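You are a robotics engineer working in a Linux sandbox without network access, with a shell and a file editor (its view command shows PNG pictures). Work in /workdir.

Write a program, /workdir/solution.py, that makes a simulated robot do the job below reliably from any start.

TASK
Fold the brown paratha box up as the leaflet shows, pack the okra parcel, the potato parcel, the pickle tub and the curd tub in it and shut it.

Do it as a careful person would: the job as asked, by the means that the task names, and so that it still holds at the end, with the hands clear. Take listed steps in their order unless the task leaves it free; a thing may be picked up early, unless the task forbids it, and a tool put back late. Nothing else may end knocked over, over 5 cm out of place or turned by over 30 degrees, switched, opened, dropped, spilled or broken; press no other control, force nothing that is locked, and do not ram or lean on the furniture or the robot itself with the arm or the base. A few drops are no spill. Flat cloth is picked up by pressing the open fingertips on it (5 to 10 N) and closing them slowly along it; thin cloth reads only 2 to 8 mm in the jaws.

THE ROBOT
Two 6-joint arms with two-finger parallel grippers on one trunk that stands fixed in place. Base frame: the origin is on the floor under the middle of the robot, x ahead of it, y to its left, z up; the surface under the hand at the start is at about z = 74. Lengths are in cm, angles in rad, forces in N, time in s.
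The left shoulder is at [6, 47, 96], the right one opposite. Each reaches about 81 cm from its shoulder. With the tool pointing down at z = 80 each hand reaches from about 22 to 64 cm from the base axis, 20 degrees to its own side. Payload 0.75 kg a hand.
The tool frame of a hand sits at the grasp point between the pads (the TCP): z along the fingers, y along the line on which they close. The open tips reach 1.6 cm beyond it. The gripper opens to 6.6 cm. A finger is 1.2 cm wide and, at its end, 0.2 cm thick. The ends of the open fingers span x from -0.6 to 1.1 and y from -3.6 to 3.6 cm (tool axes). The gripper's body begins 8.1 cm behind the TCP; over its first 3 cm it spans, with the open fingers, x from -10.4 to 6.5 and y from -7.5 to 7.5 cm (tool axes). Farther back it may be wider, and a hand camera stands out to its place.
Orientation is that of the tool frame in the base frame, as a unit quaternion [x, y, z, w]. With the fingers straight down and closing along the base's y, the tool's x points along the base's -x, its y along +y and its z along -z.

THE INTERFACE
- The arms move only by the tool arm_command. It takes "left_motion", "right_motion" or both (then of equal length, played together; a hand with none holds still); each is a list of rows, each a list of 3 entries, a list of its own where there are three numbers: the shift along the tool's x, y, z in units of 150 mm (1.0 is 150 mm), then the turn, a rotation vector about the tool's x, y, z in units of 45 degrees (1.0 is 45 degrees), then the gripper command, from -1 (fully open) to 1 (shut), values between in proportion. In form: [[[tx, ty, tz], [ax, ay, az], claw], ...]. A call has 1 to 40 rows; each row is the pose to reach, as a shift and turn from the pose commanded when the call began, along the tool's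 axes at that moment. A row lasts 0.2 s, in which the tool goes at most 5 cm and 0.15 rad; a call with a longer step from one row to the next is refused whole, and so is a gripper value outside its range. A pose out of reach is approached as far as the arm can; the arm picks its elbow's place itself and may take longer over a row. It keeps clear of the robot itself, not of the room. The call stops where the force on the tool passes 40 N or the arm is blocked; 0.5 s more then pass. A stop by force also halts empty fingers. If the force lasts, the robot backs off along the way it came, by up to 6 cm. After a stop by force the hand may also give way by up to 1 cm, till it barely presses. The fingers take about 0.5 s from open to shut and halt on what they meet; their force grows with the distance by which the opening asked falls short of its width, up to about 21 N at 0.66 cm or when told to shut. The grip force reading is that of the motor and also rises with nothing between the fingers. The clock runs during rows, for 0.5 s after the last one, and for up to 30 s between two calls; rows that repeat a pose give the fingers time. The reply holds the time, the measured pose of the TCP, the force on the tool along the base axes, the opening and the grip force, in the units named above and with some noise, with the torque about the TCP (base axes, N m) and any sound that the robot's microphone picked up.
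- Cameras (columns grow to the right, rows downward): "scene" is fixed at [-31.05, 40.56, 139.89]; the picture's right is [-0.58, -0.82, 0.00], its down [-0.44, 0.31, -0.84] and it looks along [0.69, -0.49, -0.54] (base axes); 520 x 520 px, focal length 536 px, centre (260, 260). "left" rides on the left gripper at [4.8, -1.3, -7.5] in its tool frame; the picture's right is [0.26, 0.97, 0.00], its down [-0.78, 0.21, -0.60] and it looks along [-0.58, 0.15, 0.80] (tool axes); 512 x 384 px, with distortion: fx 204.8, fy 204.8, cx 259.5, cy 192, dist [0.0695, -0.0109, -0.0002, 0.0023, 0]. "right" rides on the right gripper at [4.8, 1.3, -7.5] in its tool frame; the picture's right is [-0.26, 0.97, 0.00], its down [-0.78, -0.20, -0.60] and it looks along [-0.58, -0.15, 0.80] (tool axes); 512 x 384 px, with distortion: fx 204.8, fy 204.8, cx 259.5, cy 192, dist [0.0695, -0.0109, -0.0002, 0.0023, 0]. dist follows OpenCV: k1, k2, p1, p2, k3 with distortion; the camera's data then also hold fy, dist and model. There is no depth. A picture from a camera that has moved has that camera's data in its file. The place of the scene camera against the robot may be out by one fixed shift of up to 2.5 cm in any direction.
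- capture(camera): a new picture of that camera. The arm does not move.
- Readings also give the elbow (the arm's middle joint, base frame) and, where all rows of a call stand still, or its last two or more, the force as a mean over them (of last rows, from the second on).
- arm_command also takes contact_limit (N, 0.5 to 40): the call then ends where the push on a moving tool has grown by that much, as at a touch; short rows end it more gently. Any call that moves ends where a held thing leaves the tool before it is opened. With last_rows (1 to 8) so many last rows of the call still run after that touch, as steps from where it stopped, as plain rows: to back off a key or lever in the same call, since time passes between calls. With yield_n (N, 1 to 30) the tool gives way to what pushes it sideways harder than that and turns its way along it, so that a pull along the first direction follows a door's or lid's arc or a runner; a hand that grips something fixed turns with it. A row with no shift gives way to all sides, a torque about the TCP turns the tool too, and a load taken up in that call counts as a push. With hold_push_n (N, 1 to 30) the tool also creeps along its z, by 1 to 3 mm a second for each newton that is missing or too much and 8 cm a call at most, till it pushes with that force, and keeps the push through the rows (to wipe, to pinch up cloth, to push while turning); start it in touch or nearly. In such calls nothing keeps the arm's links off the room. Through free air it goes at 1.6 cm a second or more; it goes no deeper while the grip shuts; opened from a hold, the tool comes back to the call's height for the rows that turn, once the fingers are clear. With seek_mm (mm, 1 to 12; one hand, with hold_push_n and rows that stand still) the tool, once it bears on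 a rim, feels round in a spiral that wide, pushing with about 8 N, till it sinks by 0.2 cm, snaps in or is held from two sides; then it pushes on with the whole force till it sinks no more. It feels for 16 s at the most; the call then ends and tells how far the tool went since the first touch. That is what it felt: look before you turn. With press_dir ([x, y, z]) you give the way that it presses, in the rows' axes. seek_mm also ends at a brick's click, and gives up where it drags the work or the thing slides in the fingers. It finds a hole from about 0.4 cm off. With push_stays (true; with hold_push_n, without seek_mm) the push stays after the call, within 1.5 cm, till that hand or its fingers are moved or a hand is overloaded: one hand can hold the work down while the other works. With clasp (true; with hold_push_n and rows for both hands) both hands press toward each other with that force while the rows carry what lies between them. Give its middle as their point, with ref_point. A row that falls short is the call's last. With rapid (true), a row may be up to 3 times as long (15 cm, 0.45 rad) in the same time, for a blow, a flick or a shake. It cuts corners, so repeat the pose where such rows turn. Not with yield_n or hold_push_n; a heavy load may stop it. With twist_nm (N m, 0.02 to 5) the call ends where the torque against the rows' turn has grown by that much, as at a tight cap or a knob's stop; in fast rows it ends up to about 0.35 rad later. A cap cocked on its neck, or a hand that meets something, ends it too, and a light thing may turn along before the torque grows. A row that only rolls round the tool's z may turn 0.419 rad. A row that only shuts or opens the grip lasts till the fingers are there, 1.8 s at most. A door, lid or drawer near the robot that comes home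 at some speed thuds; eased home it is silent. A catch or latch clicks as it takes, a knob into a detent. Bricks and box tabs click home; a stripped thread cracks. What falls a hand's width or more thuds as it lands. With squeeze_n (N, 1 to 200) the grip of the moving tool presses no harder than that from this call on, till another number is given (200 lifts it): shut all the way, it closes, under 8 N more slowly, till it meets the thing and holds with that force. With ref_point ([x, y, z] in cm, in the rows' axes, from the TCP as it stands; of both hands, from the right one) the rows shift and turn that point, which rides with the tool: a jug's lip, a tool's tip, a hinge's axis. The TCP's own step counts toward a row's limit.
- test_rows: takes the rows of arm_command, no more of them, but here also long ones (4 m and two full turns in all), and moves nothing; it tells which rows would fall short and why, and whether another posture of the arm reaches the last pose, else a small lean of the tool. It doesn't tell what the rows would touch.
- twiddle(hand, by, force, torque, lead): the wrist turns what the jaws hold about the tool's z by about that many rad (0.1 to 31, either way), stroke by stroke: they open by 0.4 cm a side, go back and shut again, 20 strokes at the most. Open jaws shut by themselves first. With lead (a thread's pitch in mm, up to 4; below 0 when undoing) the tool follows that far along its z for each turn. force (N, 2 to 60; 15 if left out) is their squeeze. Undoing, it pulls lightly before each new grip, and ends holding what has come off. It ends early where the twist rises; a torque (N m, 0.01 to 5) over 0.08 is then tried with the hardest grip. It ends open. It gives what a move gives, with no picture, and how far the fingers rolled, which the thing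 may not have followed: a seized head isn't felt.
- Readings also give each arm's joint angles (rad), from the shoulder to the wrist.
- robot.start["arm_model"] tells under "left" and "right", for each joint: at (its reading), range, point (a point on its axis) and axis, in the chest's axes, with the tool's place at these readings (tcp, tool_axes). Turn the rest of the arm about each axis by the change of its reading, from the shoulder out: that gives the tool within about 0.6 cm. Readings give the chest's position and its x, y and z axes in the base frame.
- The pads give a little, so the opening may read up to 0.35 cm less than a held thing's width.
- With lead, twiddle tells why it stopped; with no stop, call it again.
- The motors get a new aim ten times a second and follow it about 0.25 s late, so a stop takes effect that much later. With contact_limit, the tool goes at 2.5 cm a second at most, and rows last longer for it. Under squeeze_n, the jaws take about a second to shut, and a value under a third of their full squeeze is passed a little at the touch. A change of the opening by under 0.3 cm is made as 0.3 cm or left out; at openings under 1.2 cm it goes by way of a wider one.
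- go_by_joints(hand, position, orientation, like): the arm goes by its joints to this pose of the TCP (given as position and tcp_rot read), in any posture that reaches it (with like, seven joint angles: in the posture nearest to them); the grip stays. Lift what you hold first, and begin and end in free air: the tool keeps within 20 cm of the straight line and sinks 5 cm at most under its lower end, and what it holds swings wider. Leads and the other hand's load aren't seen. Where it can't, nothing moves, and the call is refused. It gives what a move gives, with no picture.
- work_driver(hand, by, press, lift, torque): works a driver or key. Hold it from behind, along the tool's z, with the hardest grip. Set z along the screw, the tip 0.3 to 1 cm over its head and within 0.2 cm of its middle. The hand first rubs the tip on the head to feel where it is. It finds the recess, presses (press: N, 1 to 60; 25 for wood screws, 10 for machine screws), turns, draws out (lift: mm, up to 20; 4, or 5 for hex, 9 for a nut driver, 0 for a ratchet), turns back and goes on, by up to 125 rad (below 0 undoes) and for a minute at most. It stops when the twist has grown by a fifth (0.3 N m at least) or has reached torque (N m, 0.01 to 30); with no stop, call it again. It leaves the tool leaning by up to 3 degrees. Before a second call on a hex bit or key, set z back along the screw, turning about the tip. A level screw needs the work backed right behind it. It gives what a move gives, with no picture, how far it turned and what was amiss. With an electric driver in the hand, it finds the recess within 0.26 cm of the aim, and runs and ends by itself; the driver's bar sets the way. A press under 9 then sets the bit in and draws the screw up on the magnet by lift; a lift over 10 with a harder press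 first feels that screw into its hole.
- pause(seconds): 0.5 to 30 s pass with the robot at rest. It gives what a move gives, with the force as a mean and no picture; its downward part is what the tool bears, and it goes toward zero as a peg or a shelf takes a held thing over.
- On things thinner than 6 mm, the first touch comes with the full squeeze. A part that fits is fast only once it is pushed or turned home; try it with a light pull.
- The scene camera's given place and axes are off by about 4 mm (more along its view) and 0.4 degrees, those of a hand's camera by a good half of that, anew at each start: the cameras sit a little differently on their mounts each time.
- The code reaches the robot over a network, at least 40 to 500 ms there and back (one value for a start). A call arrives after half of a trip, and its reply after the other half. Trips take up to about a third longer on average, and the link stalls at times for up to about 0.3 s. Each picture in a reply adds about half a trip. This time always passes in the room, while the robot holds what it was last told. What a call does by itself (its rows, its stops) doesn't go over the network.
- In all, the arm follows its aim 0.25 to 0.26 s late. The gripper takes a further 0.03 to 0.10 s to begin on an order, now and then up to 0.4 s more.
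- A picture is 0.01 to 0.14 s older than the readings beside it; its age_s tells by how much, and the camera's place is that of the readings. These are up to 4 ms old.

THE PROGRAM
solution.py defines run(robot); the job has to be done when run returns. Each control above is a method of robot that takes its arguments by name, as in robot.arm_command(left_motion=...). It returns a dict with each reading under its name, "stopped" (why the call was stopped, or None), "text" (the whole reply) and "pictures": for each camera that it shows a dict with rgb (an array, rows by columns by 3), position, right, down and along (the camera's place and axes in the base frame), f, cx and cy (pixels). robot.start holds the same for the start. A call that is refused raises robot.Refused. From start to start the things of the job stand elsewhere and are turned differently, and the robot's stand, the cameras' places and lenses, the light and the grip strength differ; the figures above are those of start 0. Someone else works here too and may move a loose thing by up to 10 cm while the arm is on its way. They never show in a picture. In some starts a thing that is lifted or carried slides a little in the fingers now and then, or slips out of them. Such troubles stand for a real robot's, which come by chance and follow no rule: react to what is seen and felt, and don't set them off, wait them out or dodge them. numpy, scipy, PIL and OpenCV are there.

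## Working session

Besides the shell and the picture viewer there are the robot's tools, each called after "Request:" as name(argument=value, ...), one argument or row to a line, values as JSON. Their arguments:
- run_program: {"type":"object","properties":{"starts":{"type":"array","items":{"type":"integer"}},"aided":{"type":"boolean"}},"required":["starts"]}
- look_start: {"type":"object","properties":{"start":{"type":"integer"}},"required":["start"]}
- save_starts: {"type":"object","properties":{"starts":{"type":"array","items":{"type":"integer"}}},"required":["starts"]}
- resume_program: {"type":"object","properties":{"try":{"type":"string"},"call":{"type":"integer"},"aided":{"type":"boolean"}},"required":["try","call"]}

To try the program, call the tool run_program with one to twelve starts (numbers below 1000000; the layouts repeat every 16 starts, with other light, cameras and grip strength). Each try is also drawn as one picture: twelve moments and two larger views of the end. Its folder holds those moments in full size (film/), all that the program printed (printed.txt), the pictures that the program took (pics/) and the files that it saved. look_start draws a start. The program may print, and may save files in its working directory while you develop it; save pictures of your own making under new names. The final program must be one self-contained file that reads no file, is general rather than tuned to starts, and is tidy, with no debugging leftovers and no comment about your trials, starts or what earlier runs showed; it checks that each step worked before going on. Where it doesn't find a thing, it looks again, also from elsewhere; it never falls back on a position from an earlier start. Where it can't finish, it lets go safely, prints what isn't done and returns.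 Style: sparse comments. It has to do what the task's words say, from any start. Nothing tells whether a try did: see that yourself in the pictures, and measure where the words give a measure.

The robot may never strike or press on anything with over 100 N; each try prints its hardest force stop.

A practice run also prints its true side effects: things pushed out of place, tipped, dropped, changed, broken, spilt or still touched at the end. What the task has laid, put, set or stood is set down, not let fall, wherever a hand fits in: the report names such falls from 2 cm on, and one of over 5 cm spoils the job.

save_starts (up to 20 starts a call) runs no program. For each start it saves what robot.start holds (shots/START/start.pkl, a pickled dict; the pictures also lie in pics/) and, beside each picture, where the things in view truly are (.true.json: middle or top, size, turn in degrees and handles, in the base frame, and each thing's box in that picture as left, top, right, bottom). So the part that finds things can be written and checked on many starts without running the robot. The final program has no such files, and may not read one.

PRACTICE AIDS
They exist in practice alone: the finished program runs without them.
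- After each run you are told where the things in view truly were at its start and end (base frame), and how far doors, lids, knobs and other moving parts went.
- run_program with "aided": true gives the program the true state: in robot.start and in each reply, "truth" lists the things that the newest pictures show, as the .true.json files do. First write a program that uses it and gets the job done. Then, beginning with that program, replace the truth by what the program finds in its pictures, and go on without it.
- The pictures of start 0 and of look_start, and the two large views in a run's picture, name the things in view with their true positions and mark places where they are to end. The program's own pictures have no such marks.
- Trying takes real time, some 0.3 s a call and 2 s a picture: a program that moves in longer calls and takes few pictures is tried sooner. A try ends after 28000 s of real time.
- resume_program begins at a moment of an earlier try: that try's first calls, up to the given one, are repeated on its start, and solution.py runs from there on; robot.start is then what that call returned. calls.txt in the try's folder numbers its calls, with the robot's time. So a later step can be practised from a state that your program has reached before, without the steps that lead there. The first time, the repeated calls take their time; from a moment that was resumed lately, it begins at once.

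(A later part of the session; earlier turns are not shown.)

```bash
cd /workdir/src; cat see.py eyes.py room.py
```

```text
def box_panels():
    """name: (parent, point on the hinge, direction in which it lies flat, outline), in the axes of the box floor."""
    def both(*half):
        return list(half) + [(-x, y) for x, y in half[::-1]]

    panels = {
        "floor": (None, (0, 0), (0, 0), both((9.6, -9.95), (9.6, 9.95))),
        "front wall": ("floor", (0, 9.95), (0, 1), both((9.55, 9.95), (9.55, 15.15))),
        "wall top": ("front wall", (0, 15.15), (0, 1), both((9.24, 15.15), (9.24, 15.6))),
        "inner wall": ("wall top", (0, 15.6), (0, 1), both((9.24, 15.6), (9.24, 20.69))),
        "back wall": ("floor", (0, -9.95), (0, -1), both((9.55, -15.23), (9.55, -9.95))),
        "lid": ("back wall", (0, -15.23), (0, -1), both((9.24, -34.45), (9.24, -15.23))),
        "lid flap": ("lid", (0, -34.45), (0, -1), both((7.7, -38.94), (9.0, -34.45))),
    }
    for s, side in ((1, "left"), (-1, "right")):
        def mirrored(*points):
            return [(s * x, y) for x, y in points][::s]

        panels[side + " side"] = ("floor", (9.6 * s, 0), (s, 0), mirrored((9.6, -9.7), (14.79, -9.7), (14.79, 9.7), (9.6, 9.7)))
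        panels[side + " front ear"] = (side + " side", (0, 9.7), (0, 1),
                                       mirrored((9.8, 9.7), (14.79, 9.7), (14.79, 13.5), (13.67, 15.71), (9.8, 15.71)))
        panels[side + " back ear"] = (side + " side", (0, -9.7), (0, -1),
                                      mirrored((9.8, -15.45), (13.67, -15.45), (14.79, -13.5), (14.79, -9.7), (9.8, -9.7)))
        panels[side + " lid wing"] = ("lid", (9.24 * s, 0), (s, 0), mirrored(
            (9.24, -34.04), (13.76, -32.22), (13.76, -20.6), (12.16, -17.66), (10.56, -16.04), (9.24, -15.65)))
    return panels


class Card:
    """The box as hinged panels. Its state is x, y, lift, two tilts and the heading, then each hinge's angle."""

    PANELS = box_panels()
    NAMES = list(PANELS)

    def __init__(self):
        self.state, self.locked = np.zeros(5 + len(self.NAMES)), []
        self.hinges = [(self.NAMES.index(parent), vec(*point, 0), np.cross(vec(*out, 0), UP))
                       for parent, point, out, _ in self.PANELS.values() if parent]
        self.outlines = [np.array([(x, y, 0.0) for x, y in panel[3]]) for panel in self.PANELS.values()]
        self.bounds = np.zeros((len(self.NAMES), 6, 3))
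        edges, faces = [], []
        for k, corners in enumerate(self.outlines):
            for j, (a, b) in enumerate(zip(corners, np.roll(corners, -1, 0))):
                along, length = unit(b - a), np.linalg.norm(b - a)
                self.bounds[k, j] = along[1], -along[0], along[0] * a[1] - along[1] * a[0]
                hinged = [i for i, (parent, point, axis) in enumerate(self.hinges, 1) if k in (i, parent)
                          and np.linalg.norm(np.cross(a - point, axis)) + np.linalg.norm(np.cross(b - point, axis)) < 0.05]
                if hinged in ([], [k]):
                    edges += [(k, bool(hinged), *(a + s * along), *along) for s in np.arange(0.3, length - 0.2, 0.5)]
            grid = np.mgrid[-15:15:1.0, -39:21:1.0, 1:2].reshape(3, -1).T + (0.5, 0.3, 0)
            faces += [(k, x, y, 0) for x, y, _ in grid[(grid @ self.bounds[k, :len(corners)].T < -0.4).all(1)]]
        edges += [(0, 0, s * x, 9.51, 0, 1, 0, 0) for s in (1, -1) for x in np.arange(4, 7, 0.5)]
        edges, faces = np.array(edges), np.array(faces)
        tabs = (edges[:, 3] > 20.68) & (np.abs(np.abs(edges[:, 2]) - 5.35) < 1.75)
        edges[tabs, 3] += 0.2
        self.edge_panel, self.creased, self.edge, self.tangent = edges[:, 0].astype(int), edges[:, 1] > 0, edges[:, 2:5], edges[:, 5:]
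        self.face_panel, self.face = faces[:, 0].astype(int), faces[:, 1:]

    def index(self, name):
        return 5 + self.NAMES.index(name)

    def __getitem__(self, name):
        return math.degrees(self.state[self.index(name)])

    def __setitem__(self, name, angle):
        self.state[self.index(name)] = math.radians(angle)

    @property
    def centre(self):
        return vec(*self.state[:2], TABLE)

    @property
    def heading(self):
        return wrap(self.state[5])

    def at(self, x, y, z=0.0):
        return self.centre + self.towards(x, y, z)

    def towards(self, x, y, z=0.0):
        return rot_z(self.heading) @ vec(x, y, z)

    @property
    def place(self):
        return vec(*self.state[:2], self.heading)

    def posed(self, place=None, angles=()):
        """A copy of the box at another place (x, y, heading) or with other angles."""
        other = copy.copy(self)
        other.state = self.state.copy()
        other.state[[0, 1, 5]] = self.place if place is None else place
        for name in angles:
            other[name] = angles[name]
        return other

    def rim(self):
        return self.placed(self.edge_panel[::4], self.edge[::4])

    def frames(self, state=None):
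        state = self.state if state is None else state
        R, t = [rot((state[3], state[4], 0)) @ rot_z(state[5])], [state[:3] + (0, 0, TABLE + 0.1)]
        for (parent, point, axis), angle in zip(self.hinges, state[6:]):
            R.append(R[parent] @ rot(axis * angle))
            t.append(t[parent] + (R[parent] - R[-1]) @ point)
        return np.array(R), np.array(t)

    def placed(self, panel, points, state=None):
        R, t = self.frames(state)
        return np.einsum("...ij,...j->...i", R[panel], points) + t[panel]

    def hidden(self, points, eye, state):
        R, t = self.frames(state)
        a, b = np.einsum("kij,ki->kj", R, eye - t)[:, None], (points - t[:, None]) @ R
        hit = a + (b - a) * (a[..., 2:] / (a[..., 2:] - b[..., 2:] + 1e-12))
        hit[..., 2] = 1
        inside = (hit @ self.bounds.transpose(0, 2, 1) <= 1e-9).all(2)
        return (inside & (a[..., 2] * b[..., 2] < 0) & (np.abs(b[..., 2]) > 0.12)).any(0)

    def outline_in(self, view, state):
        """The edge points in view: which they are, their pixels and normals, and the pixels that each stands for."""
        points = self.placed(self.edge_panel, self.edge, state)
        pixels = view.project(points)
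        along = view.project(self.placed(self.edge_panel, self.edge + 0.5 * self.tangent, state)) - pixels
        length = np.linalg.norm(along, axis=1) + 1e-9
        seen = view.sample(view.clear, pixels) > 0.5
        seen &= ~(self.creased & (np.abs(state[5 + self.edge_panel]) < 0.5))
        seen[seen] = ~self.hidden(points[seen], view.p, state)
        return np.flatnonzero(seen), pixels[seen], along[seen, ::-1] * (1, -1) / length[seen, None], length[seen]

    def score(self, view, state):
        """How well a state explains the picture: edges where it has them, and card where its faces are."""
        which, pixels, normals, length = self.outline_in(view, state)
        edge = view.edge_profile(pixels, normals, vec(-1.2, 0, 1.2)).max(1)
        edge = edge ** 2 / (edge ** 2 + 0.04 ** 2)
        crowd = np.zeros(np.add(view.clear.shape, 2) // 2, np.float32)
        np.add.at(crowd, tuple(np.round(pixels[:, ::-1].T / 2).astype(int)), length)
        length = length * np.minimum(0.11 * np.maximum(length, 6) / view.sample(cv2.GaussianBlur(crowd, (7, 7), 1.2), pixels / 2), 1)
        faces = view.sample(view.evidence, view.project(self.placed(self.face_panel, self.face, state)))
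        return (edge - np.where(self.creased[which], 0.15, 0.4)) @ length + 4 * np.minimum(faces, 0).sum()

    def refine(self, view, state, spread, windows, first=None):
        """Draws the edges onto those of the picture; `spread` tells how far each part of the state may be off `first`."""
        free, first = np.flatnonzero(spread), state if first is None else first
        for window in windows:
            which, pixels, normals, _ = self.outline_in(view, state)
            offsets = np.linspace(-window, window, int(4 * window) + 1)
            profile = view.edge_profile(pixels, normals, offsets)
            best = (profile / (1 + (offsets / window) ** 2)).argmax(1)
            strength = profile[np.arange(len(best)), best]
            found = (strength > 0.03) & (best > 0) & (best < len(offsets) - 1)
            which, normals, goal = which[found], normals[found], (pixels + offsets[best, None] * normals)[found]

            def misfit(s):
                return ((view.project(self.placed(self.edge_panel[which], self.edge[which], s)) - goal) * normals).sum(1)

            error, scale = misfit(state), max(0.7, window / 4)
            slopes = np.array([misfit(state + d) - error for d in 1e-4 * np.eye(len(state))[free]]).T / 1e-4
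            prior, step = (4 * scale / spread[free]) ** 2, np.zeros(len(free))
            for k in range(6):
                weight = np.minimum(strength[found] / 0.08, 1) / (1 + ((error + slopes @ step) / scale / (1 + 2 / 2 ** k)) ** 2)
                step = -np.linalg.solve(slopes.T * weight @ slopes + np.diag(prior), slopes.T * weight @ error + prior * (state - first)[free])
            state = state.copy()
            state[free] += step
        good = np.abs(misfit(state)) < 1.2
        return state, (which[good], goal[good], normals[good]), good.sum() / max(len(pixels), 1)

    def search(self, views, state, turn, reach):
        """The place where the card's outline, cast on the table, covers most of the brown in the pictures."""
        cell, half = 0.5, 90
        size = half + int(reach / cell)
        grid = np.mgrid[-size:size + 1, -size:size + 1, 0:1].reshape(3, -1).T * cell + (state[0], state[1], TABLE)
        brown = sum(view.sample(view.evidence, view.project(grid)) for view in views).reshape(2 * size + 1, -1)
        best, eye = (-np.inf, state), views[0].p
        for angle in np.radians(np.arange(-turn, turn + 1, 2.5)):
            trial = state + angle * np.eye(len(state))[5]
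            shadow = np.zeros((2 * half + 1,) * 2, np.float32)
            for k, corners in enumerate(self.outlines):
                rays = self.placed(k, corners, trial) - eye
                cast = eye + rays * ((TABLE - eye[2]) / np.minimum(rays[:, 2:], -3))
                cv2.fillConvexPoly(shadow, np.round((cast[:, 1::-1] - state[1::-1]) / cell + half).astype(np.int32), 1.0)
            _, top, _, (j, i) = cv2.minMaxLoc(cv2.matchTemplate(brown.astype(np.float32), shadow, cv2.TM_CCORR))
            if top > best[0]:
                trial[:2] += (vec(i, j) + half - size) * cell
                best = top, trial
        return best[1]

    def doubt(self, state):
        """What it costs a state, in the units of the score, to differ from what was expected."""
        return 50 * np.minimum(np.abs(state - self.state)[6:], 0.4).sum() + 4 * min(np.linalg.norm((state - self.state)[:2]), 4)

    def scan(self, view, state, name, low, high):
        trials = np.tile(state, (len(range(low, high + 1, 4)) + 1, 1))
        trials[1:, self.index(name)] = np.radians(range(low, high + 1, 4))
        return max(trials, key=lambda trial: self.score(view, trial) - self.doubt(trial))

    def track(self, view, unsure):
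        """Updates the state from a picture; `unsure` gives the range of each hinge that has been worked on.
        Returns the share of the edges in view that were found."""
        spread = np.r_[3, 3, 0, 0, 0, 0.2, np.full(len(self.hinges), 0.03)]
        spread[[self.index(name) for name in self.locked]] = 0
        spread[[self.index(name) for name in unsure]] = 0.12
        results = []
        for windows in ((7, 5), (20, 14, 9, 5), None):
            if not windows and max(result[:2] for result in results)[1] > 0.93:
                break
            state = self.state if windows else self.search([view], self.state, 30, 13)
            state = self.refine(view, state, spread * (np.arange(len(spread)) < 6), windows or (14, 9, 5))[0]
            if any(np.abs(state - result[3]).max() < 0.1 for result in results):
                continue
            start = state
            for _ in range(2 if unsure else 1):
                for name, (low, high) in unsure.items():
                    state = self.scan(view, state, name, low, high)
                first = np.where(np.abs(state - self.state) < 0.2, self.state, state)
                state, _, share = self.refine(view, state, spread, (7, 4, 3, 2), first)
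            results.append((self.score(view, state) - self.doubt(state), share, state, start))
        _, share, self.state, _ = max(results, key=lambda result: result[0])
        return share


class View:
    """A picture of a hand's camera, rid of its distortion, with the camera's true place."""

    FINGERS = ([(194, 166), (200, 180), (160, 383), (0, 383), (0, 246)], [(328, 132), (511, 138), (511, 383), (462, 383), (328, 150)])

    def __init__(self, picture, arm, tints):
        self.arm, self.joints = arm, picture["joints"]
        u, _, vt = np.linalg.svd(np.column_stack([picture["right"], picture["down"], picture["along"]]))
        self.read = np.array(picture["position"], float), u @ vt
        self.place()
        self.focal, self.middle = vec(picture["f"], picture["fy"]), vec(picture["cx"], picture["cy"])
        K = np.array([[self.focal[0], 0, self.middle[0]], [0, self.focal[1], self.middle[1]], [0, 0, 1]])
        raw = np.asarray(picture["rgb"], np.uint8)
        maps = cv2.initUndistortRectifyMap(K, np.array(picture["dist"], float), None, K, raw.shape[1::-1], cv2.CV_32FC1)
        self.rgb = cv2.remap(raw, *maps, cv2.INTER_CUBIC, borderMode=cv2.BORDER_REPLICATE)
        clear = np.ones(raw.shape[:2], np.uint8)
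        for finger in np.array(self.FINGERS):
            cv2.fillPoly(clear, [finger if picture["camera"] == "right" else finger * (-1, 1) + (516, 0)], 0)
        clear = self.open = cv2.remap(cv2.erode(clear, np.ones((21, 21))), *maps, cv2.INTER_NEAREST)

        logs = np.log(cv2.GaussianBlur(self.rgb.astype(np.float32), (0, 0), 0.8) + 4)
        light, red, yellow = logs.mean(2), logs[..., 0] - logs[..., 1], logs[..., 1] - logs[..., 2]
        lit = (clear > 0) & (light > 3.7)
        tints += np.histogram2d(red[lit], yellow[lit], 100, [(-0.3, 0.7)] * 2)[0]
        counts = cv2.GaussianBlur(tints, (0, 0), 2)
        tint = np.add(np.unravel_index((counts[25:, 22:] * counts[:-25, :-22]).argmax(), (75, 78)), (25.5, 22.5)) / 100 - 0.3
        red, yellow = red - float(tint[0]), yellow - float(tint[1])
        warmth = red + yellow
        card = (warmth > -0.2) & (warmth < 0.55) & (np.abs(red - 0.7 * yellow) < 0.14)
        light -= np.median(light[card & lit]) if (card & lit).sum() > 2000 else np.median(light[lit]) + 0.15
        dark = cv2.morphologyEx(np.uint8(light < -1.0), cv2.MORPH_OPEN, np.ones((7, 7)))
        self.clear = np.int8(cv2.erode(clear, np.ones((5, 5)), borderValue=0) > cv2.dilate(dark, np.ones((11, 11))))
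        self.evidence = np.where(card, self.clear, -self.clear)
        off = np.hypot(*(cv2.GaussianBlur(c, (0, 0), 1) for c in (red + 0.25, yellow + 0.22)))
        self.bare = self.clear * (off < 0.06) * (light < 0.4)

        near = cv2.dilate(cv2.medianBlur(np.uint8(card), 3), np.ones((5, 5))) * np.float32(self.clear)
        slopes = [[cv2.Sobel(c, cv2.CV_32F, *d, scale=0.125) for d in ((1, 0), (0, 1))] for c in (light, 1.2 * warmth)]
        self.tensor = [cv2.GaussianBlur(sum(s[i] * s[j] for s in slopes), (0, 0), 0.9) * near for i, j in ((0, 0), (0, 1), (1, 1))]
        self.colours = light, red, yellow

    def slim(self):
        """Keeps only what the map of the table is made of."""
        self.rgb = self.tensor = self.colours = None

    def place(self, error=None):
        self.p, self.R = self.arm.camera(self.joints, *self.read, error)

    def project(self, points):
        q = (points - self.p) @ self.R
        return np.where(q[..., 2:] > 1, q[..., :2] / np.maximum(q[..., 2:], 1) * self.focal + self.middle, -1e3)

    def cast(self, pixels, height):
        """Where the rays through these pixels meet a level plane."""
        flat = (np.asarray(pixels, float) - self.middle) / self.focal
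        rays = np.concatenate([flat, np.ones_like(flat[..., :1])], -1) @ self.R.T
        return self.p + rays * (height - self.p[2]) / np.minimum(rays[..., 2:], -1e-3)

    @staticmethod
    def sample(image, pixels):
        return map_coordinates(image, [pixels[..., 1], pixels[..., 0]], np.float32, order=1)

    def edge_profile(self, pixels, normals, offsets):
        along = pixels[:, None] + offsets[:, None] * normals[:, None]
        xx, xy, yy = (self.sample(image, along) for image in self.tensor)
        x, y = normals[:, :1], normals[:, 1:]
        return np.sqrt(np.maximum(x * x * xx + 2 * x * y * xy + y * y * yy, 0))


class Eyes:
    """Keeps track of the box with the hand cameras, and learns from the flat blank where the hands truly are."""

    SPREAD = np.repeat([0.08, 0.08, 0.01, 0.7, 0.005, 0.3], 3)

    def __init__(self, rig):
        self.rig, self.card = rig, Card()
        self.tints = {hand: np.zeros((100, 100)) for hand in HANDS}

    def view(self, hand):
        return View(self.rig.look(hand), self.rig.arms[hand], self.tints[hand])

    @staticmethod
    def facing(p, target, roll):
        """The orientation at p that has the target in the clear part of the picture."""
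        return axes(target - p, rot_z(math.radians(roll))[:, 1]) @ rot_y(0.2)

    def find_blank(self):
        views = [self.view(hand) for hand in HANDS[::-1]]
        self.card.state[:2] = 38, -20
        self.card.state = self.card.search(views, self.card.state, 70, 35)

    def stations(self, hand, count):
        """Poses from which to look at the blank, as unlike each other as may be, in a short tour."""
        rig, target = self.rig, self.card.at(0, -4 if hand == "right" else 6)
        options = []
        for x, y, z, roll in itertools.product((27, 34, 41), range(-21, 43, 7), (91, 101), range(-90, 91, 45)):
            p = vec(x, target[1] + y, z)
            R = self.facing(p, target, roll)
            q = rig.arms[hand].joints_for(p, R)[0]
            if rig.arms[hand].slack(p, R) > 0.5 and abs(q[3]) < 1.4 and R[2, 2] < -0.62:
                options.append((p, R, q * (2, 2, 2, 1, 1, 0.6)))
        if len(options) < count:
            raise Trouble("the %s hand cannot get a good look at the blank" % hand)
        joints = np.array([q for _, _, q in options])
        chosen = [np.linalg.norm(joints - joints.mean(0), axis=1).argmin()]
        while len(chosen) < count:
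            chosen.append(np.linalg.norm(joints[:, None] - joints[chosen], axis=2).min(1).argmax())
        tour = [chosen.pop(0)]
        while chosen:
            tour.append(chosen.pop(np.linalg.norm(joints[chosen] - joints[tour[-1]], axis=1).argmin()))
        return [options[k][:2] for k in tour]

    def sighting(self, view):
        """The blank's edge points in a picture whose camera may be off by some degrees."""
        card = self.card
        spread = np.r_[3, 3, 2, 0.1, 0.1, 0.1, np.zeros(len(card.hinges))]
        fits = [card.refine(view, state, spread, (24, 18, 12, 8, 5, 3, 2, 2))
                for state in (card.state, card.search([view], card.state, 30, 13))]
        state, points, share = max(fits, key=lambda fit: card.score(view, fit[0]))
        return (view, *points) if share > 0.7 and len(points[0]) > 80 else None

    def adjust(self, sightings):
        """Fits the arms' errors and the blank's place to the sightings; tells if they agree."""
        card, arms = self.card, list(self.rig.arms.values())
        spread = np.r_[self.SPREAD, self.SPREAD, 20, 20, 1]

        def state(x):
            return card.state + x[36:] @ np.eye(len(card.state))[[0, 1, 5]]

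        def misfit(x):
            points, parts = card.placed(card.edge_panel, card.edge, state(x)), [x / spread]
            for view, which, goal, normals in sightings:
                view.place(x[:36].reshape(2, 18)[arms.index(view.arm)])
                parts.append(((view.project(points[which]) - goal) * normals).sum(1) * 10 / math.sqrt(len(which)))
            return parts

        fit = least_squares(lambda x: np.concatenate(misfit(x)), np.r_[arms[0].error, arms[1].error, 0, 0, 0],
                            x_scale=np.minimum(spread, 1), max_nfev=15, ftol=1e-4)
        self.misfits = [np.linalg.norm(part) for part in misfit(fit.x)]
        agree = max(self.misfits) < 8
        if agree:
            arms[0].error, arms[1].error, card.state = fit.x[:18], fit.x[18:36], state(fit.x)
        return agree

    def calibrate(self):
        """Has each hand look at the blank from all round; begins anew if the blank was moved meanwhile."""
        rig = self.rig
        for _ in range(3):
            self.find_blank()
            sightings, views = [], []
            for hand, other in (HANDS[::-1], HANDS):
                rig.park(other)
                seen = 0
                for p, R in self.stations(hand, 9):
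                    rig.fly(hand, p, R)
                    views.append(self.view(hand))
                    sighting = self.sighting(views[-1])
                    views[-1].slim()
                    if sighting and self.adjust(sightings + [sighting]):
                        sightings.append(sighting)
                        seen += 1
                if seen < 7:
                    break
            else:
                for view in views:
                    view.place()
                return views
        raise Trouble("the hand cameras did not see the blank well enough")


class Room:
    """A map of the table: its near edge, and how far each place is from what stands on it."""

    CELLS = np.mgrid[0:101, -100:61, TABLE:TABLE + 1].transpose(1, 2, 3, 0)[:, :, 0]
    HAND = np.vstack([Arm.BODY, [(0.4, 3.5, 1.6), (0.4, -3.5, 1.6), (0.4, 5, -3), (0.4, -5, -3)]])

    def __init__(self, views, card):
        seen, bare, brown = (sum(view.sample(getattr(view, kind), view.project(self.CELLS)) > 0.5 for view in views)
                             for kind in ("clear", "bare", "evidence"))
        table = bare > 0.3 * seen
        under = card.hidden((self.CELLS - UP).reshape(-1, 3), card.at(0, 0, 1e4), card.state).reshape(seen.shape)
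        free = table | ((cv2.dilate(np.uint8(under), np.ones((5, 5))) > 0) & (bare + brown > 0.5 * seen))
        self.edge = np.median(cv2.medianBlur(np.uint8(free), 3)[:, 30:130].argmax(0))
        free[:int(self.edge) + 3] = True
        free = cv2.morphologyEx(cv2.medianBlur(np.uint8(free), 3), cv2.MORPH_CLOSE, np.ones((3, 3)))
        free = cv2.morphologyEx(free, cv2.MORPH_OPEN, np.ones((5, 5))) > 0
        self.distance = np.where(free, distance_transform_edt(free) - 0.5, 0.5 - distance_transform_edt(~free))

    def clearance(self, points):
        """Takes things to rise from their outline no more steeply than the leaflet's stand."""
        level = map_coordinates(self.distance, [points[..., 0], points[..., 1] + 100], order=1, mode="nearest")
        return (level + 0.73 * (points[..., 2] - TABLE)).min(-1)

    def hand_slack(self, arm, p, R):
        points = p[..., None, :] + self.HAND @ R.swapaxes(-1, -2)
        backed = np.where(points[..., 2] < TABLE + 0.6, points[..., 0] - self.edge - 1, np.inf).min(-1)
        return np.minimum.reduce([arm.slack(p, R), self.clearance(points) - 0.5, backed])

    def box_slack(self, points):
        off_trunk = np.where(points[..., 2] > TABLE + 0.7, points[..., 0] - TRUNK - 1.2, np.inf).min(-1)
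        return np.minimum.reduce([self.clearance(points) - 0.5, off_trunk, points[..., 0].mean(-1) - self.edge - 3.5])
```

```bash
cd /workdir/src; cat shop.py
```

```text
class Balked(Exception):
    """A hand was stopped on its way."""


class Crease:
    """Hand poses at a crease of the box; `out` points along the flat flap. One fingertip is inside, one outside."""

    def __init__(self, card, point, out, side, skew=0):
        self.point, self.out, self.side, self.skew = card.at(*point), card.towards(*out), side, skew

    def offset(self, finger, gap):
        return vec(0.4 - np.clip(self.skew / 20, -0.5, 0.5), -finger * self.side * gap / 2, 1.55)

    def pose(self, finger, along, height, lean, gap, ask=None):
        """The inner (-1) or outer (1) fingertip, or their middle (0), at this place."""
        upright = axes(-UP, -self.side * self.out) @ rot_y(math.radians(self.skew))
        R = rot(np.cross(self.out, UP) * math.radians(lean)) @ upright
        return self.point + along * self.out + height * UP - R @ self.offset(finger, gap), R, gap if ask is None else ask

    def between(self, outer, inner, less=0.0):
        span = np.subtract(outer, inner)
        gap = np.linalg.norm(span)
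        return self.pose(1, *outer, math.degrees(math.atan2(span[1], span[0])), gap, max(0.01, gap - less))


class Work:
    """A step on the box, with the hand poses and box shapes that it needs. The first pose is the one to look from."""

    hand, tries = "right", 4
    options, shapes, unsure = [(0,)], [{}], {}

    def __init__(self, shop):
        self.shop, self.rig, self.card = shop, shop.rig, shop.card
        self.handicap = dict.fromkeys(self.options, 0.0)
        self.trim = np.zeros(3)

    def cost(self, option):
        return self.handicap[option] + abs(option[0]) / 25

    def liking(self, places):
        return 0.0

    def setback(self):
        return 0.3

    def lookouts(self, *option):
        return self.poses(self.card, *option)[:1]

    def check(self, option):
        self.shop.hover(self, option)
        return self.done()

    def go(self, *ways, hand=None, **options):
        if not self.rig.go(hand or self.hand, *ways, **options):
            raise Balked

    def move(self, *ways, hand=None, **options):
        if not self.rig.move(hand or self.hand, *ways, **options):
            raise Balked

    def tip(self, k, finger):
        p, R = self.rig.pose(self.hand)
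        d = p + R @ k.offset(finger, self.rig.gap(self.hand)) - k.point
        return d @ k.out, d[2]

    def bear(self, k, ways, want, gain=0.0, **options):
        """Follows waypoints while the inner fingertip presses; the push is trimmed towards the wanted force."""
        rig = self.rig
        done = rig.move(self.hand, *ways, step=1.0, turn=0.06, push=want + self.trim, at=k.offset(-1, rig.gap(self.hand)), **options)
        if done:
            self.trim = self.trim + gain * np.clip(want + rig.force(self.hand), -8, 8)
        return done


class Drag(Work):
    """Takes a raised side by its faces and slides the box."""

    options = list(itertools.product((0, 15, -15), (0, 5, -5), (1, -1)))

    def cost(self, option):
        raised = self.card["left side" if option[2] > 0 else "right side"] > 55
        return super().cost(option) + abs(option[1]) / 10 + (option[2] < 0) / 2 if raised else np.inf

    def poses(self, card, skew, along, sign):
        k = Crease(card, (9.6 * sign, along), (sign, 0), sign, skew)
        return [("right", *k.pose(0, 0, height, 0, 5)[:2]) for height in (13, 1.5)]

    def lookouts(self, *option):
        (hand, p, R), _ = self.poses(self.card, *option)
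        return [(hand, p + self.card.towards(-aside * option[2], 0, 3), R) for aside in (8, 4, 0)]

    def do(self, place, skew, along, sign):
        rig, card, name = self.rig, self.card, "left side" if sign > 0 else "right side"
        k = Crease(card, (9.6 * sign, along), (sign, 0), sign, skew)
        middle = 2.6 * math.cos(math.radians(card[name]))
        self.go(k.pose(0, middle, 7.5, 0, 5), k.pose(0, middle, 1.5, 0, 5), squeeze_n=200)
        self.move(k.pose(0, 0, 1.5, 0, 0.3, 0), step=0.4)
        rig.grip(self.hand, 0)
        ways = [self.poses(card.posed(between), skew, along, sign)[1][1:] for between in np.linspace(card.place, place, 5)[1:]]
        self.shop.touched({name: (50, 100)})
        self.go(*ways, step=2.0, turn=0.06)
        card.state[[0, 1, 5]] = place
        rig.grip(self.hand, 5)
        self.move((ways[-1][0] + 7 * UP, ways[-1][1]))


class Shop:
    """Brings the box to where a step can be done, looks at it, and has the step done until it shows."""

    PLACES = np.mgrid[24:53:1.0, -44:-3:1.5, -0.7:0.71:0.07].reshape(3, -1).T

    def __init__(self, rig, eyes, room):
        self.rig, self.eyes, self.card, self.room = rig, eyes, eyes.card, room
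        self.unsure, self.fresh = {}, False

    @property
    def over(self):
        """A height at which the hands pass over the box."""
        return max(self.card.rim()[:, 2].max() + 5.5, TABLE + 11)

    def slack(self, work, option, places):
        """By about how many cm a step is feasible with the box at each of these places."""
        card = self.card.posed(np.zeros(3))
        turn, shift = rot_z(places[:, 2]), places * (1, 1, 0)
        slack = np.full(len(places), 2.0)
        for hand, p, R in work.poses(card, *option):
            live = slack > -2
            slack[live] = np.minimum(slack[live], self.room.hand_slack(self.rig.arms[hand], turn[live] @ p + shift[live], turn[live] @ R))
        return slack

    def room_for(self, shapes, places):
        rims = np.vstack([self.card.posed(np.zeros(3), shape).rim()[::2] for shape in shapes])
        return self.room.box_slack(rims @ rot_z(places[:, 2]).swapaxes(1, 2) + (places * (1, 1, 0))[:, None])

    def rate(self, work, places):
        """The best option for each place, with its slack and its merit."""
        slack = np.array([self.slack(work, option, places) for option in work.options])
        merit = np.minimum(slack, 0.7 + 0.4 * (slack - 0.7)) + 3 * np.minimum(slack - 0.2, 0)
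        merit -= np.array([work.cost(option) for option in work.options])[:, None]
        best, each = merit.argmax(0), np.arange(len(places))
        return best, slack[best, each], merit[best, each]

    def plan(self, work):
        """Where to slide the box for a step and how to hold it for that; None if it is best left where it is."""
        here, drag = self.card.place[None], Drag(self)
        (_, (slack,), (merit,)), room = self.rate(work, here), self.room_for(work.shapes, here)[0]
        if min(slack, room + 0.5) > 0 and merit + work.liking(here) > -1.2:
            return None
        start = np.array([self.slack(drag, option, here)[0] - 10 * np.isinf(drag.cost(option)) for option in drag.options])
        if start.max() < -1:
            return None
        drag.options = [option for option, slack in zip(drag.options, start) if slack >= min(start.max(), 0.3)]
        rooms = self.room_for([{}] + work.shapes, self.PLACES)
        places, rooms = self.PLACES[rooms > -1], rooms[rooms > -1]
        _, _, merits = self.rate(work, places)
        holds, _, holding = self.rate(drag, places)
        merits += work.liking(places) + 3 * np.minimum(rooms - 0.5, 0) + 0.3 * np.minimum(rooms, 2.5) + np.minimum(holding, 0)
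        merits -= np.linalg.norm((places - here) * (1, 1, 20), axis=1) / 40
        least = min(self.room_for([{}], here)[0], 0) - 0.3
        for k in np.argsort(-merits)[:1500]:
            if merits[k] < merit + work.liking(here) + 3 * min(room, 0) + 0.5:
                break
            way = np.linspace(here[0], places[k], 9)[1:-1]
            if self.room_for([{}], way).min() > least and self.slack(drag, drag.options[holds[k]], way).min() > min(start.max(), 0) - 0.3:
                return places[k], drag.options[holds[k]]
        return None

    def vantage(self, hand, target, wish):
        """The pose nearest to a wished place from which a hand's camera faces the target."""
        ps = wish + np.mgrid[-12:13:3, -12:13:3, 0:1].reshape(3, -1).T
        options = [(p, self.eyes.facing(p, target, roll), roll) for p in ps for roll in range(-90, 91, 30)]
        p, R, roll = (np.array(column) for column in zip(*options))
        slack = np.minimum(self.room.hand_slack(self.rig.arms[hand], p, R), 10 * (-0.55 - R[:, 2, 2]))
        best = (20 * np.minimum(slack - 1, 0) - np.linalg.norm(p - wish, axis=1) - np.abs(roll) / 20).argmax()
        return p[best], R[best]

    def fly(self, hand, p, R, gap=FULL_GAP):
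        if not self.rig.fly(hand, p, R, gap, self.over):
            raise Balked

    def touched(self, hinges):
        self.unsure.update(hinges)
        self.fresh = False

    def track(self, hand):
        return self.card.track(self.eyes.view(hand), {name: span for name, span in self.unsure.items() if name not in self.card.locked})

    def watch(self, hand):
        """Updates the box from a hand's camera; looks from elsewhere if it is not plainly where it was thought to be."""
        card, was = self.card, self.card.state.copy()
        share = self.track(hand)
        if share < 0.7 or np.abs((card.state - was)[[0, 1, 5]] * (1, 1, 8)).max() > 3:
            sign = 1 if hand == "left" else -1
            for aside in ((-6, 10 * sign), (4, 14 * sign), (-8, 0), None):
                if aside is None:
                    raise Trouble("the box was lost from sight")
                if share < 0.55:
                    card.state = was.copy()
                wish = vec(*(card.centre[:2] + aside), max(self.over + 4, TABLE + 24))
                self.fly(hand, *self.vantage(hand, card.at(0, -3), wish))
                share = self.track(hand)
                if share >= 0.55:
                    break
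        self.unsure, self.fresh = {}, True

    def lookout(self, work, option):
        poses = work.lookouts(*option)
        return next((pose for pose in poses if self.room.hand_slack(self.rig.arms[pose[0]], *pose[1:]) > 0.2), poses[-1])

    def hover(self, work, option):
        """Looks at the box from near where the hand is going to work, unless it has just done so."""
        for attempt in range(3):
            hand, p, R = self.lookout(work, option)
            p0, R0 = self.rig.goal(hand)
            self.rig.park(HANDS[hand == "left"], self.over)
            if np.linalg.norm(p - p0) > 4 or np.linalg.norm(rotvec(R0.T @ R)) > 0.45:
                self.fly(hand, p, R)
                self.fresh = False
            if self.fresh or attempt == 2:
                return
            self.watch(hand)

    def approach(self, work):
        for attempt in range(4):
            plan = self.plan(work) if attempt < 3 else None
            if plan:
                drag = Drag(self)
                self.hover(drag, plan[1])
                drag.do(plan[0], *plan[1])
            option = work.options[self.rate(work, self.card.place[None])[0][0]]
            before = self.slack(work, option, self.card.place[None])[0]
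            if before > -1.5:
                self.hover(work, option)
                if self.slack(work, option, self.card.place[None])[0] > min(before, 0.3) - 0.6:
                    return option
        raise Trouble("there is no place for the box at which the hands reach to " + work.title)

    def withdraw(self):
        """Lets go and lifts both hands off the box."""
        for hand in HANDS:
            p, R = self.rig.pose(hand)
            if p[2] < self.over - 1:
                gap = min(self.rig.gap(hand) + 1.5, FULL_GAP)
                self.rig.move(hand, *[(p, R, gap)] * 3)
                back = p - 4 * R[:, 2]
                self.rig.move(hand, (back, R), (vec(*back[:2], max(self.over, back[2])), R), step=2)

    def carry_out(self, work):
        for _ in range(work.tries):
            try:
                option = self.approach(work)
                self.touched(work.unsure)
                work.do(*option)
                if work.check(option):
                    return
                work.handicap[option] += work.setback()
            except Balked:
                self.fresh = False
                self.withdraw()
        raise Trouble("could not " + work.title)
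```

```bash
cd /workdir/src; cat works.py
```

```text
def flap_edge(width, angle):
    """The outer lower edge of a raised flap: how far out from its crease and how high."""
    a = math.radians(angle)
    return vec(width * math.cos(a) + 0.1 * math.sin(a), width * math.sin(a) - 0.1 * math.cos(a) + 0.1)


class Fold(Work):
    """Overbends a flap in strokes: one fingertip holds the card down, the other finger moves the flap."""

    LEAN, tries = 48, 10

    def __init__(self, shop, name, middle, out, side, width, peak, enough, spots):
        self.name, self.middle, self.out, self.side = name, middle, out, side
        self.width, self.peak, self.enough, self.spots = width, peak, enough, spots
        self.title, self.unsure, self.shapes = "fold the " + name, {name: (0, 111)}, [{name: 20}, {name: 90}]
        self.options = list(itertools.product((0, 10, -10, 20, -20), spots))
        self.reached = self.began = 0
        super().__init__(shop)

    def cost(self, option):
        return super().cost(option) + 0.15 * self.spots.index(option[1])

    def crease(self, card, skew, spot):
        return Crease(card, np.add(self.middle, spot * np.abs(self.out[::-1])), self.out, self.side, skew)

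    def poses(self, card, *option):
        k = self.crease(card, *option)
        poses = [k.pose(0, 1, 14, 0, FULL_GAP), k.pose(1, flap_edge(self.width, self.rest())[0] + 0.3, 0.2, 0, FULL_GAP)]
        poses += [k.pose(-1, -inside, 0.2, lean, gap) for inside, lean, gap in ((1, 14, 6), (3, 24, 6), (1, 36, 5), (3, 48, 5), (4, 48, 1))]
        return [(self.hand, p, R) for p, R, _ in poses]

    def lookouts(self, *option):
        """A low flap shows its angle best from outside, a steep one from inside."""
        k, rest = self.crease(self.card, *option), self.rest()
        asides = () if rest < 3 else ((8, 16, 0), (7, 15, 14), (4, 14, 14)) if rest < 45 else ((-9, 17, 0), (-7, 15, -12), (-4, 15, 0))
        return [(self.hand, *k.pose(0, *aside, FULL_GAP)[:2]) for aside in asides + ((1, 14, 0),)]

    def rest(self):
        return max(self.card[self.name], 0)

    def load(self):
        """How far what the flap carries stands out beyond its edge, and how high."""
        return 0.0, 0.0

    def done(self):
        return self.rest() > self.enough and (self.reached > self.peak - 9 or self.began > self.enough)

    def setback(self):
        return 0.3 * (self.rest() < self.began + 5)

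    def do(self, *option):
        rig, hand = self.rig, self.hand
        k, self.began = self.crease(self.card, *option), self.rest()
        rest = self.began if self.began > 6 else 0
        inside, depth = self.take(k, rest)
        self.reached = self.bend(k, rest, inside, depth) if rest or rig.squeeze(hand) > 3.5 else 0
        springs_to = self.card[self.name] = max(rest, 0.61 * (self.reached - 16))
        along, fingers = self.tip(k, -1)[0], rig.pose(hand)[1][:, 2]
        lean = math.degrees(math.atan2(fingers @ k.out, -fingers[2]))
        rows = rig.rows(hand, [k.pose(-1, along, 0.3, lean, rig.gap(hand)), k.pose(-1, along, 0.5, lean, FULL_GAP)], 0.35)
        away = [k.pose(-1, along, 1.0, max(0, min(lean, springs_to - 80)), FULL_GAP),
                k.pose(-1, along + 0.3, 8 + 0.6 * self.load()[1], 0, FULL_GAP), self.shop.lookout(self, option)[1:]]
        if self.reached > 130:
            self.shop.touched({name: (-28, 0) for name, panel in Card.PANELS.items() if panel[0] == self.name})
        if not rig.play(hand, rig.rows(hand, away, after=rows)):
            raise Balked

    def take(self, k, rest):
        """Sets the fingers astride the flap; tells how far inside the one stands and how deep the other has the edge."""
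        rig, hand = self.rig, self.hand
        (out, depth), (overhang, rim) = flap_edge(self.width, rest), self.load()
        end = flap_edge(self.width, self.peak)
        gap = min(FULL_GAP, out + max(3.2, 0.5 - end[0] - end[1] * math.tan(math.radians(self.LEAN))))
        lean = -2.2 if depth < 0.9 else 0
        if depth + rim < 1.5:
            self.go(k.pose(1, out + 0.3, depth + 2.5, lean, gap), k.pose(1, out + 0.3, 0.45, lean, gap), within=0.08, squeeze_n=200)
            inside = gap - out - 0.3
        else:
            far = max(out, 0.1) + overhang
            self.go(k.pose(1, far + 0.9, depth + rim + 2.5, lean, gap), k.pose(1, far + 0.9, 0.8, lean, gap), squeeze_n=200)
            self.go(k.pose(1, far - 0.2, 0.6, lean, gap), step=0.45)
            k.point = k.point + (self.tip(k, 1)[0] - far - 0.05) * k.out
            inside = rig.gap(hand) - far
        self.trim = np.zeros(3)
        for force in (4, 12):
            self.bear(k, [k.pose(-1, -inside, 0.17, lean, rig.gap(hand), gap)] * 2, -force * UP)
        if lean < 0:
            lowest = self.tip(k, 1)[1]
            while lean < 1.5 and self.tip(k, 1)[1] < lowest + 0.012:
                lowest, lean = min(lowest, self.tip(k, 1)[1]), lean + 0.25
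                self.bear(k, [k.pose(-1, -inside, 0.17, lean, rig.gap(hand), gap)], -16 * UP)
        if depth < 1.5:
            self.bear(k, [k.pose(-1, -inside, 0.17, lean, inside + out, inside + out - 0.6)] * 3, -18 * UP, squeeze_n=9)
            k.point = k.point + (self.tip(k, 1)[0] - out + 0.05) * k.out
        if self.tip(k, -1)[1] > 0.9:
            raise Balked
        return -self.tip(k, -1)[0], depth - self.tip(k, 1)[1]

    def bend(self, k, rest, inside, depth):
        """Leans the hand inwards and closes it as the flap goes over, till it slips or jams; tells the angle reached."""
        rig, gentle = self.rig, inside < 2.15
        steps = []
        for angle in np.arange(rest + 3, min(self.peak, 51 if not rest else 40 + 24 * inside if gentle else 180) + 1, 3.0):
            reach = flap_edge(self.width, angle) + (inside, -0.17)
            span, slope = np.linalg.norm(reach), math.degrees(math.atan2(reach[1], reach[0]))
            lean = max(slope - math.degrees(math.asin(min(1, depth / span))), angle - 80, 0)
            if lean > self.LEAN and angle - self.LEAN < 42:
                break
            lean = min(lean, self.LEAN)
            gap = span * math.cos(math.radians(slope - lean))
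            if angle > 90 + lean:
                gap = (inside * math.sin(math.radians(angle)) + 0.17) / math.sin(math.radians(angle - lean))
            steps.append((angle, k.pose(-1, -inside, 0.17, lean, gap, max(0.01, gap - (0.8 if gentle else 0.35)))))
        reached, least = rest, np.inf
        for group in np.array_split(np.arange(len(steps)), len(steps) // 4 or 1):
            angles, ways = zip(*(steps[i] for i in group)) if len(group) else ([rest], [])
            if not self.bear(k, ways, -26 * UP - 4 * k.out, 0.5, squeeze_n=10 if not rest else 12 if gentle else 200):
                break
            if not rest and rig.squeeze(self.hand) < 1:
                break
            lag = (rig.pose(self.hand)[0] - rig.goal(self.hand)[0]) @ k.out
            if angles[-1] < 105 and lag > least + 0.45:
                break
            reached, least = angles[-1], min(least, lag)
        return reached


class FrontWall(Fold):
    """Raises the front wall, with its inner wall already bent, far enough for a finger to get under it."""

    def __init__(self, shop):
        super().__init__(shop, "front wall", (0, 9.95), (0, 1), -1, 5.72, 68, 22, (-2, 0, 2))
        self.unsure = {"front wall": (0, 60)}
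        self.shapes = [{}]

    def load(self):
        return max(0, 5.1 * math.cos(math.radians(self.rest() + self.card["wall top"] + self.card["inner wall"] + 2))), 5.1

    def done(self):
        return self.rest() > self.enough


class Ear(Work):
    """Turns an ear in: one fingertip stands inside the corner, the other sweeps round it."""

    ANCHOR, PEAK = vec(-2.3, -2.6), 135
    options = [(0, 1), (0, -1)]

    def __init__(self, shop, sx, sy):
        self.signs = vec(sx, sy)
        self.name = "%s %s ear" % ("left" if sx > 0 else "right", "front" if sy > 0 else "back")
        self.title, self.unsure = "turn in the " + self.name, {self.name: (0, 111)}
        super().__init__(shop)

    def cost(self, option):
        return super().cost(option) + 0.5 * (option[1] < 0)

    def pose(self, card, way, anchor, finger, height):
        span = np.subtract(finger, anchor)
        k = Crease(card, self.signs * np.add(anchor, (9.6, 9.7)), self.signs * unit(span), -way * self.signs[1])
        return k, k.pose(-1, 0, height, 4, min(FULL_GAP, np.linalg.norm(span)))

    def sweep(self, angle):
        clear = 0.85 - 0.75 * min(1, angle / 110)
        return (3.0 + 0.6 * angle / self.PEAK) * polar(angle + 90) + clear * polar(angle)

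    def poses(self, card, _, way):
        stations = [((2.7, 1.8), 14), ((2.7, 1.8), 0.2)] + [(self.sweep(angle), 0.2) for angle in (0, 70, self.PEAK)]
        return [(self.hand, *self.pose(card, way, self.ANCHOR, *station)[1][:2]) for station in stations]

    def done(self):
        return self.card[self.name] > 55

    def do(self, _, way):
        def pose(finger, height, anchor=self.ANCHOR):
            return self.pose(self.card, way, anchor, finger, height)

        self.go(*(pose((2.7, 1.8), height, (-1.9, -2.9))[1] for height in (7, 1.0)), squeeze_n=200)
        k, down = pose((1.6, 2.7), 0.17)
        self.trim = np.zeros(3)
        self.bear(k, [pose((1.6, 2.7), 0.6)[1], down], -4 * UP)
        self.bear(k, [down] * 2, -14 * UP)
        steps = [pose(self.sweep(angle), 0.17) for angle in range(0, self.PEAK + 1, 15)]
        for i in range(0, len(steps), 2):
            self.bear(steps[i][0], [step[1] for step in steps[i:i + 2]], -18 * UP, 0.5)
        k, eased = pose((-1.2, 3.5), 0.17)
        self.bear(k, [eased], -6 * UP)
        self.card[self.name] = 72
        self.move(pose((-1.2, 3.5), 1)[1], pose((-1.2, 3.5), 8)[1])


class Roll(Work):
    """The right hand holds the floor down; the left raises the front wall, rolls the inner wall over and pinches
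    both together. Then the right presses on their top till the tabs click."""

    hand, title = "left", "roll the front wall over and latch it"
    options = list(itertools.product((-25, -15, -33), (12, 0, 22)))
    unsure = {"front wall": (15, 65)}
    LOCKS = ["front wall", "wall top", "inner wall", "left side", "right side", "left front ear", "right front ear"]

    def cost(self, option):
        return self.handicap[option] + abs(option[0] + 25) / 12 + abs(option[1] - 12) / 25

    @staticmethod
    def creases(card, skew, hold_skew):
        return Crease(card, (-1.5, 9.95), (0, 1), -1, skew), Crease(card, (1.5, -7.5), (1, 0), -1, hold_skew), Crease(card, (7, 9.6), (1, 0), -1)

    @staticmethod
    def under(angle, clear=0.0):
        """The place of a fingertip whose finger bears the front wall at this angle."""
        steep = max(angle, 55)
        along, height = 5.72 * polar(angle) - 1.4 * polar(steep) + (0.1 + clear) * polar(steep - 90)
        return vec(along, max(height + 0.1, 0.55))

    @staticmethod
    def rolling(k, angle):
        """One finger behind the front wall, the other tip on the inner wall as it points down by this angle."""
        s = np.clip(angle / 60, 0, 1)
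        inner = vec(0.3 - 0.75 * s, 5.75 - 0.45 * s) - 4 * polar(angle) + 0.1 * polar(angle + 90)
        lean, along = math.radians(np.interp(angle, (-15, 40, 70, 90), (33, 22, 10, 4))), 0.4 - 0.3 * s
        return k.between(vec(along, inner[1] - (along - inner[0]) * math.tan(lean)), inner, 0.2)

    def poses(self, card, *option):
        k, hold, top = self.creases(card, *option)
        left = [k.pose(1, *self.under(angle, 0.7), lean, FULL_GAP) for angle, lean in ((25, -35), (86, -43))]
        left += [self.rolling(k, angle) for angle in (-15, 40, 90)]
        right = [hold.pose(0, 0, height, 0, 3) for height in (15, 0.2)] + [top.pose(0, 0, height, -30, 0) for height in (9, 5.5)]
        return [("right", p, R) for p, R, _ in right] + [("left", p, R) for p, R, _ in left]

    def done(self):
        return bool(self.card.locked)

    def follow(self, ways, trimmed, **options):
        """Moves on by a little; what the hand falls short of along some directions is added to the next move."""
        self.move(*[(p + self.trim, R, gap) for p, R, gap in ways], step=0.5, **options)
        lack = ways[-1][0] - self.rig.pose(self.hand)[0]
        self.trim = self.trim + 0.6 * sum(np.clip(lack @ direction, -0.5, 0.5) * direction for direction in trimmed)
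        if lack[2] < -1.3:
            raise Balked

    def do(self, *option):
        rig, card, shop = self.rig, self.card, self.shop
        _, hold, _ = self.creases(card, *option)
        self.go(hold.pose(0, 0, 8, 0, 3), hold.pose(0, 0, 1, 0, 3), hand="right")
        for force in (5, 20):
            self.move(*[hold.pose(0, 0, 0.2, 0, 3)] * 2, hand="right", push=-force * UP, at=hold.offset(0, 3))
        shop.fly("left", *shop.vantage("left", card.at(0, 8), card.at(-5, 23, 21)))
        if shop.track("left") < 0.5:
            raise Balked
        k, _, top = self.creases(card, *option)
        first = self.under(card["front wall"], 0.7)
        shop.fly("left", *k.pose(1, *(first + 7 * polar(55)), -35, FULL_GAP))
        self.go(k.pose(1, *first, -35, FULL_GAP), step=2, squeeze_n=200)
        self.trim, clicks = np.zeros(3), rig.clicks
        for angles in np.array_split(np.linspace(card["front wall"], 75, 9), 3) + [(80,), (83,), (85,), (86,)]:
            self.follow([k.pose(1, *self.under(angle), np.interp(angle, (60, 83), (-35, -43)), FULL_GAP) for angle in angles], (k.out, UP))
        card["front wall"] = 48
        self.follow([k.pose(1, *self.under(86), -42, 5.6)] * 2, (k.out, UP))
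        for angles in np.split(np.arange(-15, 91, 5), (1, 2, 3, 4, 5, 7, 9, 12, 15, 18, 21)):
            self.follow([self.rolling(k, angle) for angle in angles], (k.out,), push=-3 * UP)
        card["wall top"] = 28
        self.move(*[k.pose(1, 0.1, 1.0, -1, 0.65, 0)] * 3, squeeze_n=7)
        self.latch(top)
        if rig.clicks > clicks:
            card.locked = self.LOCKS
            for name in self.LOCKS:
                card[name] = 90
        rig.grip("left", 3 if card.locked else FULL_GAP)
        self.move(k.pose(0, -0.2, 11, -10, rig.opening["left"]))

    def latch(self, top):
        (p, R), clicks = self.rig.goal("right"), self.rig.clicks
        self.go((p + 9 * UP, R), top.pose(0, 0, 9, -30, 0), top.pose(0, 0, 6.4, -30, 0), hand="right", within=0.08)
        for force in (3, 12, 20, 27, 33, 38, 44, 50, 50):
            self.rig.move("right", *[top.pose(0, 0, 5.5, -30, 0)] * 2, push=-force * UP)
            if self.rig.clicks > clicks + 1:
                break
        self.move(top.pose(0, 0, 9, -30, 0), hand="right")


class Held(Work):
    """A step for which the left hand holds the box by its front wall."""

    def holding(self, card, skew, height, gap=2.2):
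        return Crease(card, (-2.5, 9.72), (0, 1), -1, skew).pose(0, 0, height, 0, gap)

    def cost(self, option):
        return self.handicap[option] + abs(option[0] + 20) / 25

    def poses(self, card, skew, *option):
        look = Crease(card, (-5, -14), (0, -1), 1).pose(0, 0, 17, 0, 0)
        return ([("right", p, R) for p, R, _ in [look] + self.reaching(card, *option)]
                + [("left", *self.holding(card, skew, height)[:2]) for height in (11, 2.5)])

    def do(self, skew, *option):
        rig, shop = self.rig, self.shop
        shop.fly("left", *self.holding(self.card, skew, 11))
        for height in (7, 2.5):
            self.go(self.holding(self.card, skew, height), hand="left")
        rig.grip("left", 0, squeeze_n=200)
        if not 0.2 < rig.gap("left") < 1.2 or shop.track("right") < 0.5:
            raise Balked
        self.work(*option)
        p, R = rig.goal("left")
        rig.grip("left", 2.2)
        self.move((p + 8 * UP, R), hand="left")


class BackEars(Held):
    """Overbends the back ears, so that they rest out of the back wall's way."""

    title = "set the back ears square"
    options = list(itertools.product((-25, -12, -35), (-12, 0, 12), (25, 12, 0)))
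    unsure = {"left back ear": (50, 111), "right back ear": (50, 111)}

    def cost(self, option):
        return super().cost(option) + abs(option[1] + 12) / 60 + abs(option[2] - 25) / 60

    @staticmethod
    def pushing(card, sign, skew, angle, height=3.7, clear=0.0):
        normal = polar(-angle)
        x, y = 3.2 * polar(-angle - 90) + normal * (0.1 + clear + vec(0.6, 0.45))
        return Crease(card, (sign * (9.6 + x), y - 9.7), (0, -1), 1, skew).pose(0, 0, height, 0, 0)

    def reaching(self, card, *skews):
        return [self.pushing(card, sign, skew, angle) for sign, skew in zip((1, -1), skews) for angle in (70, 166)]

    def done(self):
        return min(self.card[name] for name in self.unsure) > 81

    def work(self, *skews):
        for sign, skew, name in zip((1, -1), skews, self.unsure):
            first = min(self.card[name], 70)
            self.go(*(self.pushing(self.card, sign, skew, first, height, 1) for height in (9, 3.7)))
            self.move(*(self.pushing(self.card, sign, skew, angle) for angle in (80, 95, 110, 125, 140, 155, 166)), step=0.6)
            self.card[name] = 90
            self.move(*(self.pushing(self.card, sign, skew, *way) for way in ((130,), (90,), (80, 3.7, 0.5), (80, 9, 0.5))), step=1.5)


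class BackWall(Held):
    """Takes the lid by its flap and swings it over the box, which creases the back wall."""

    title = "raise the back wall"
    options = list(itertools.product((-25, -12, -35), (0, 12, -12)))
    shapes = [{"back wall": 10}, {"back wall": 90}]
    unsure = {"back wall": (0, 60), "lid": (-30, 30), "lid flap": (40, 100)}

    def cost(self, option):
        return super().cost(option) + abs(option[1]) / 25

    @staticmethod
    def swung(card, skew, angle, gap=0, up=0.0, pull=-0.15):
        flap = (24.5 + pull) * polar(angle) + (2.4 + up) * polar(min(angle + 63, 135))
        return Crease(card, (0, -9.95), (0, -1), 1, skew).pose(0, *flap, min(angle - 27, 45), gap)

    def reaching(self, card, skew):
        return [self.swung(card, skew, angle) for angle in range(0, 104, 17)]

    def done(self):
        return lid_end(self.card)[1] > 2.2

    def work(self, skew):
        card = self.card
        first = math.degrees(math.atan2(*lid_end(card)[::-1]))
        self.shop.fly("right", *self.swung(card, skew, first, 3, 9, 0))
        self.go(self.swung(card, skew, first, 3, 0, 0), step=2)
        self.rig.grip("right", 0, squeeze_n=200)
        self.move(*(self.swung(card, skew, angle) for angle in np.linspace(first, 103, 21)))
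        self.move(*(self.swung(card, skew, angle) for angle in range(95, 29, -5)))
        self.rig.grip("right", 3)
        card["back wall"], card["lid"] = 20, -2
        self.move(self.swung(card, skew, 30, 3, 6))


def on_lid(wall, lid, distance, off=0.0):
    """A place on the lid's outside, as seen along the back wall's lower crease."""
    return 5.28 * polar(wall) + distance * polar(wall + lid) + off * polar(wall + lid - 90) + (0, 0.1)


def lid_end(card):
    return on_lid(card["back wall"], card["lid"], 19.22)
```

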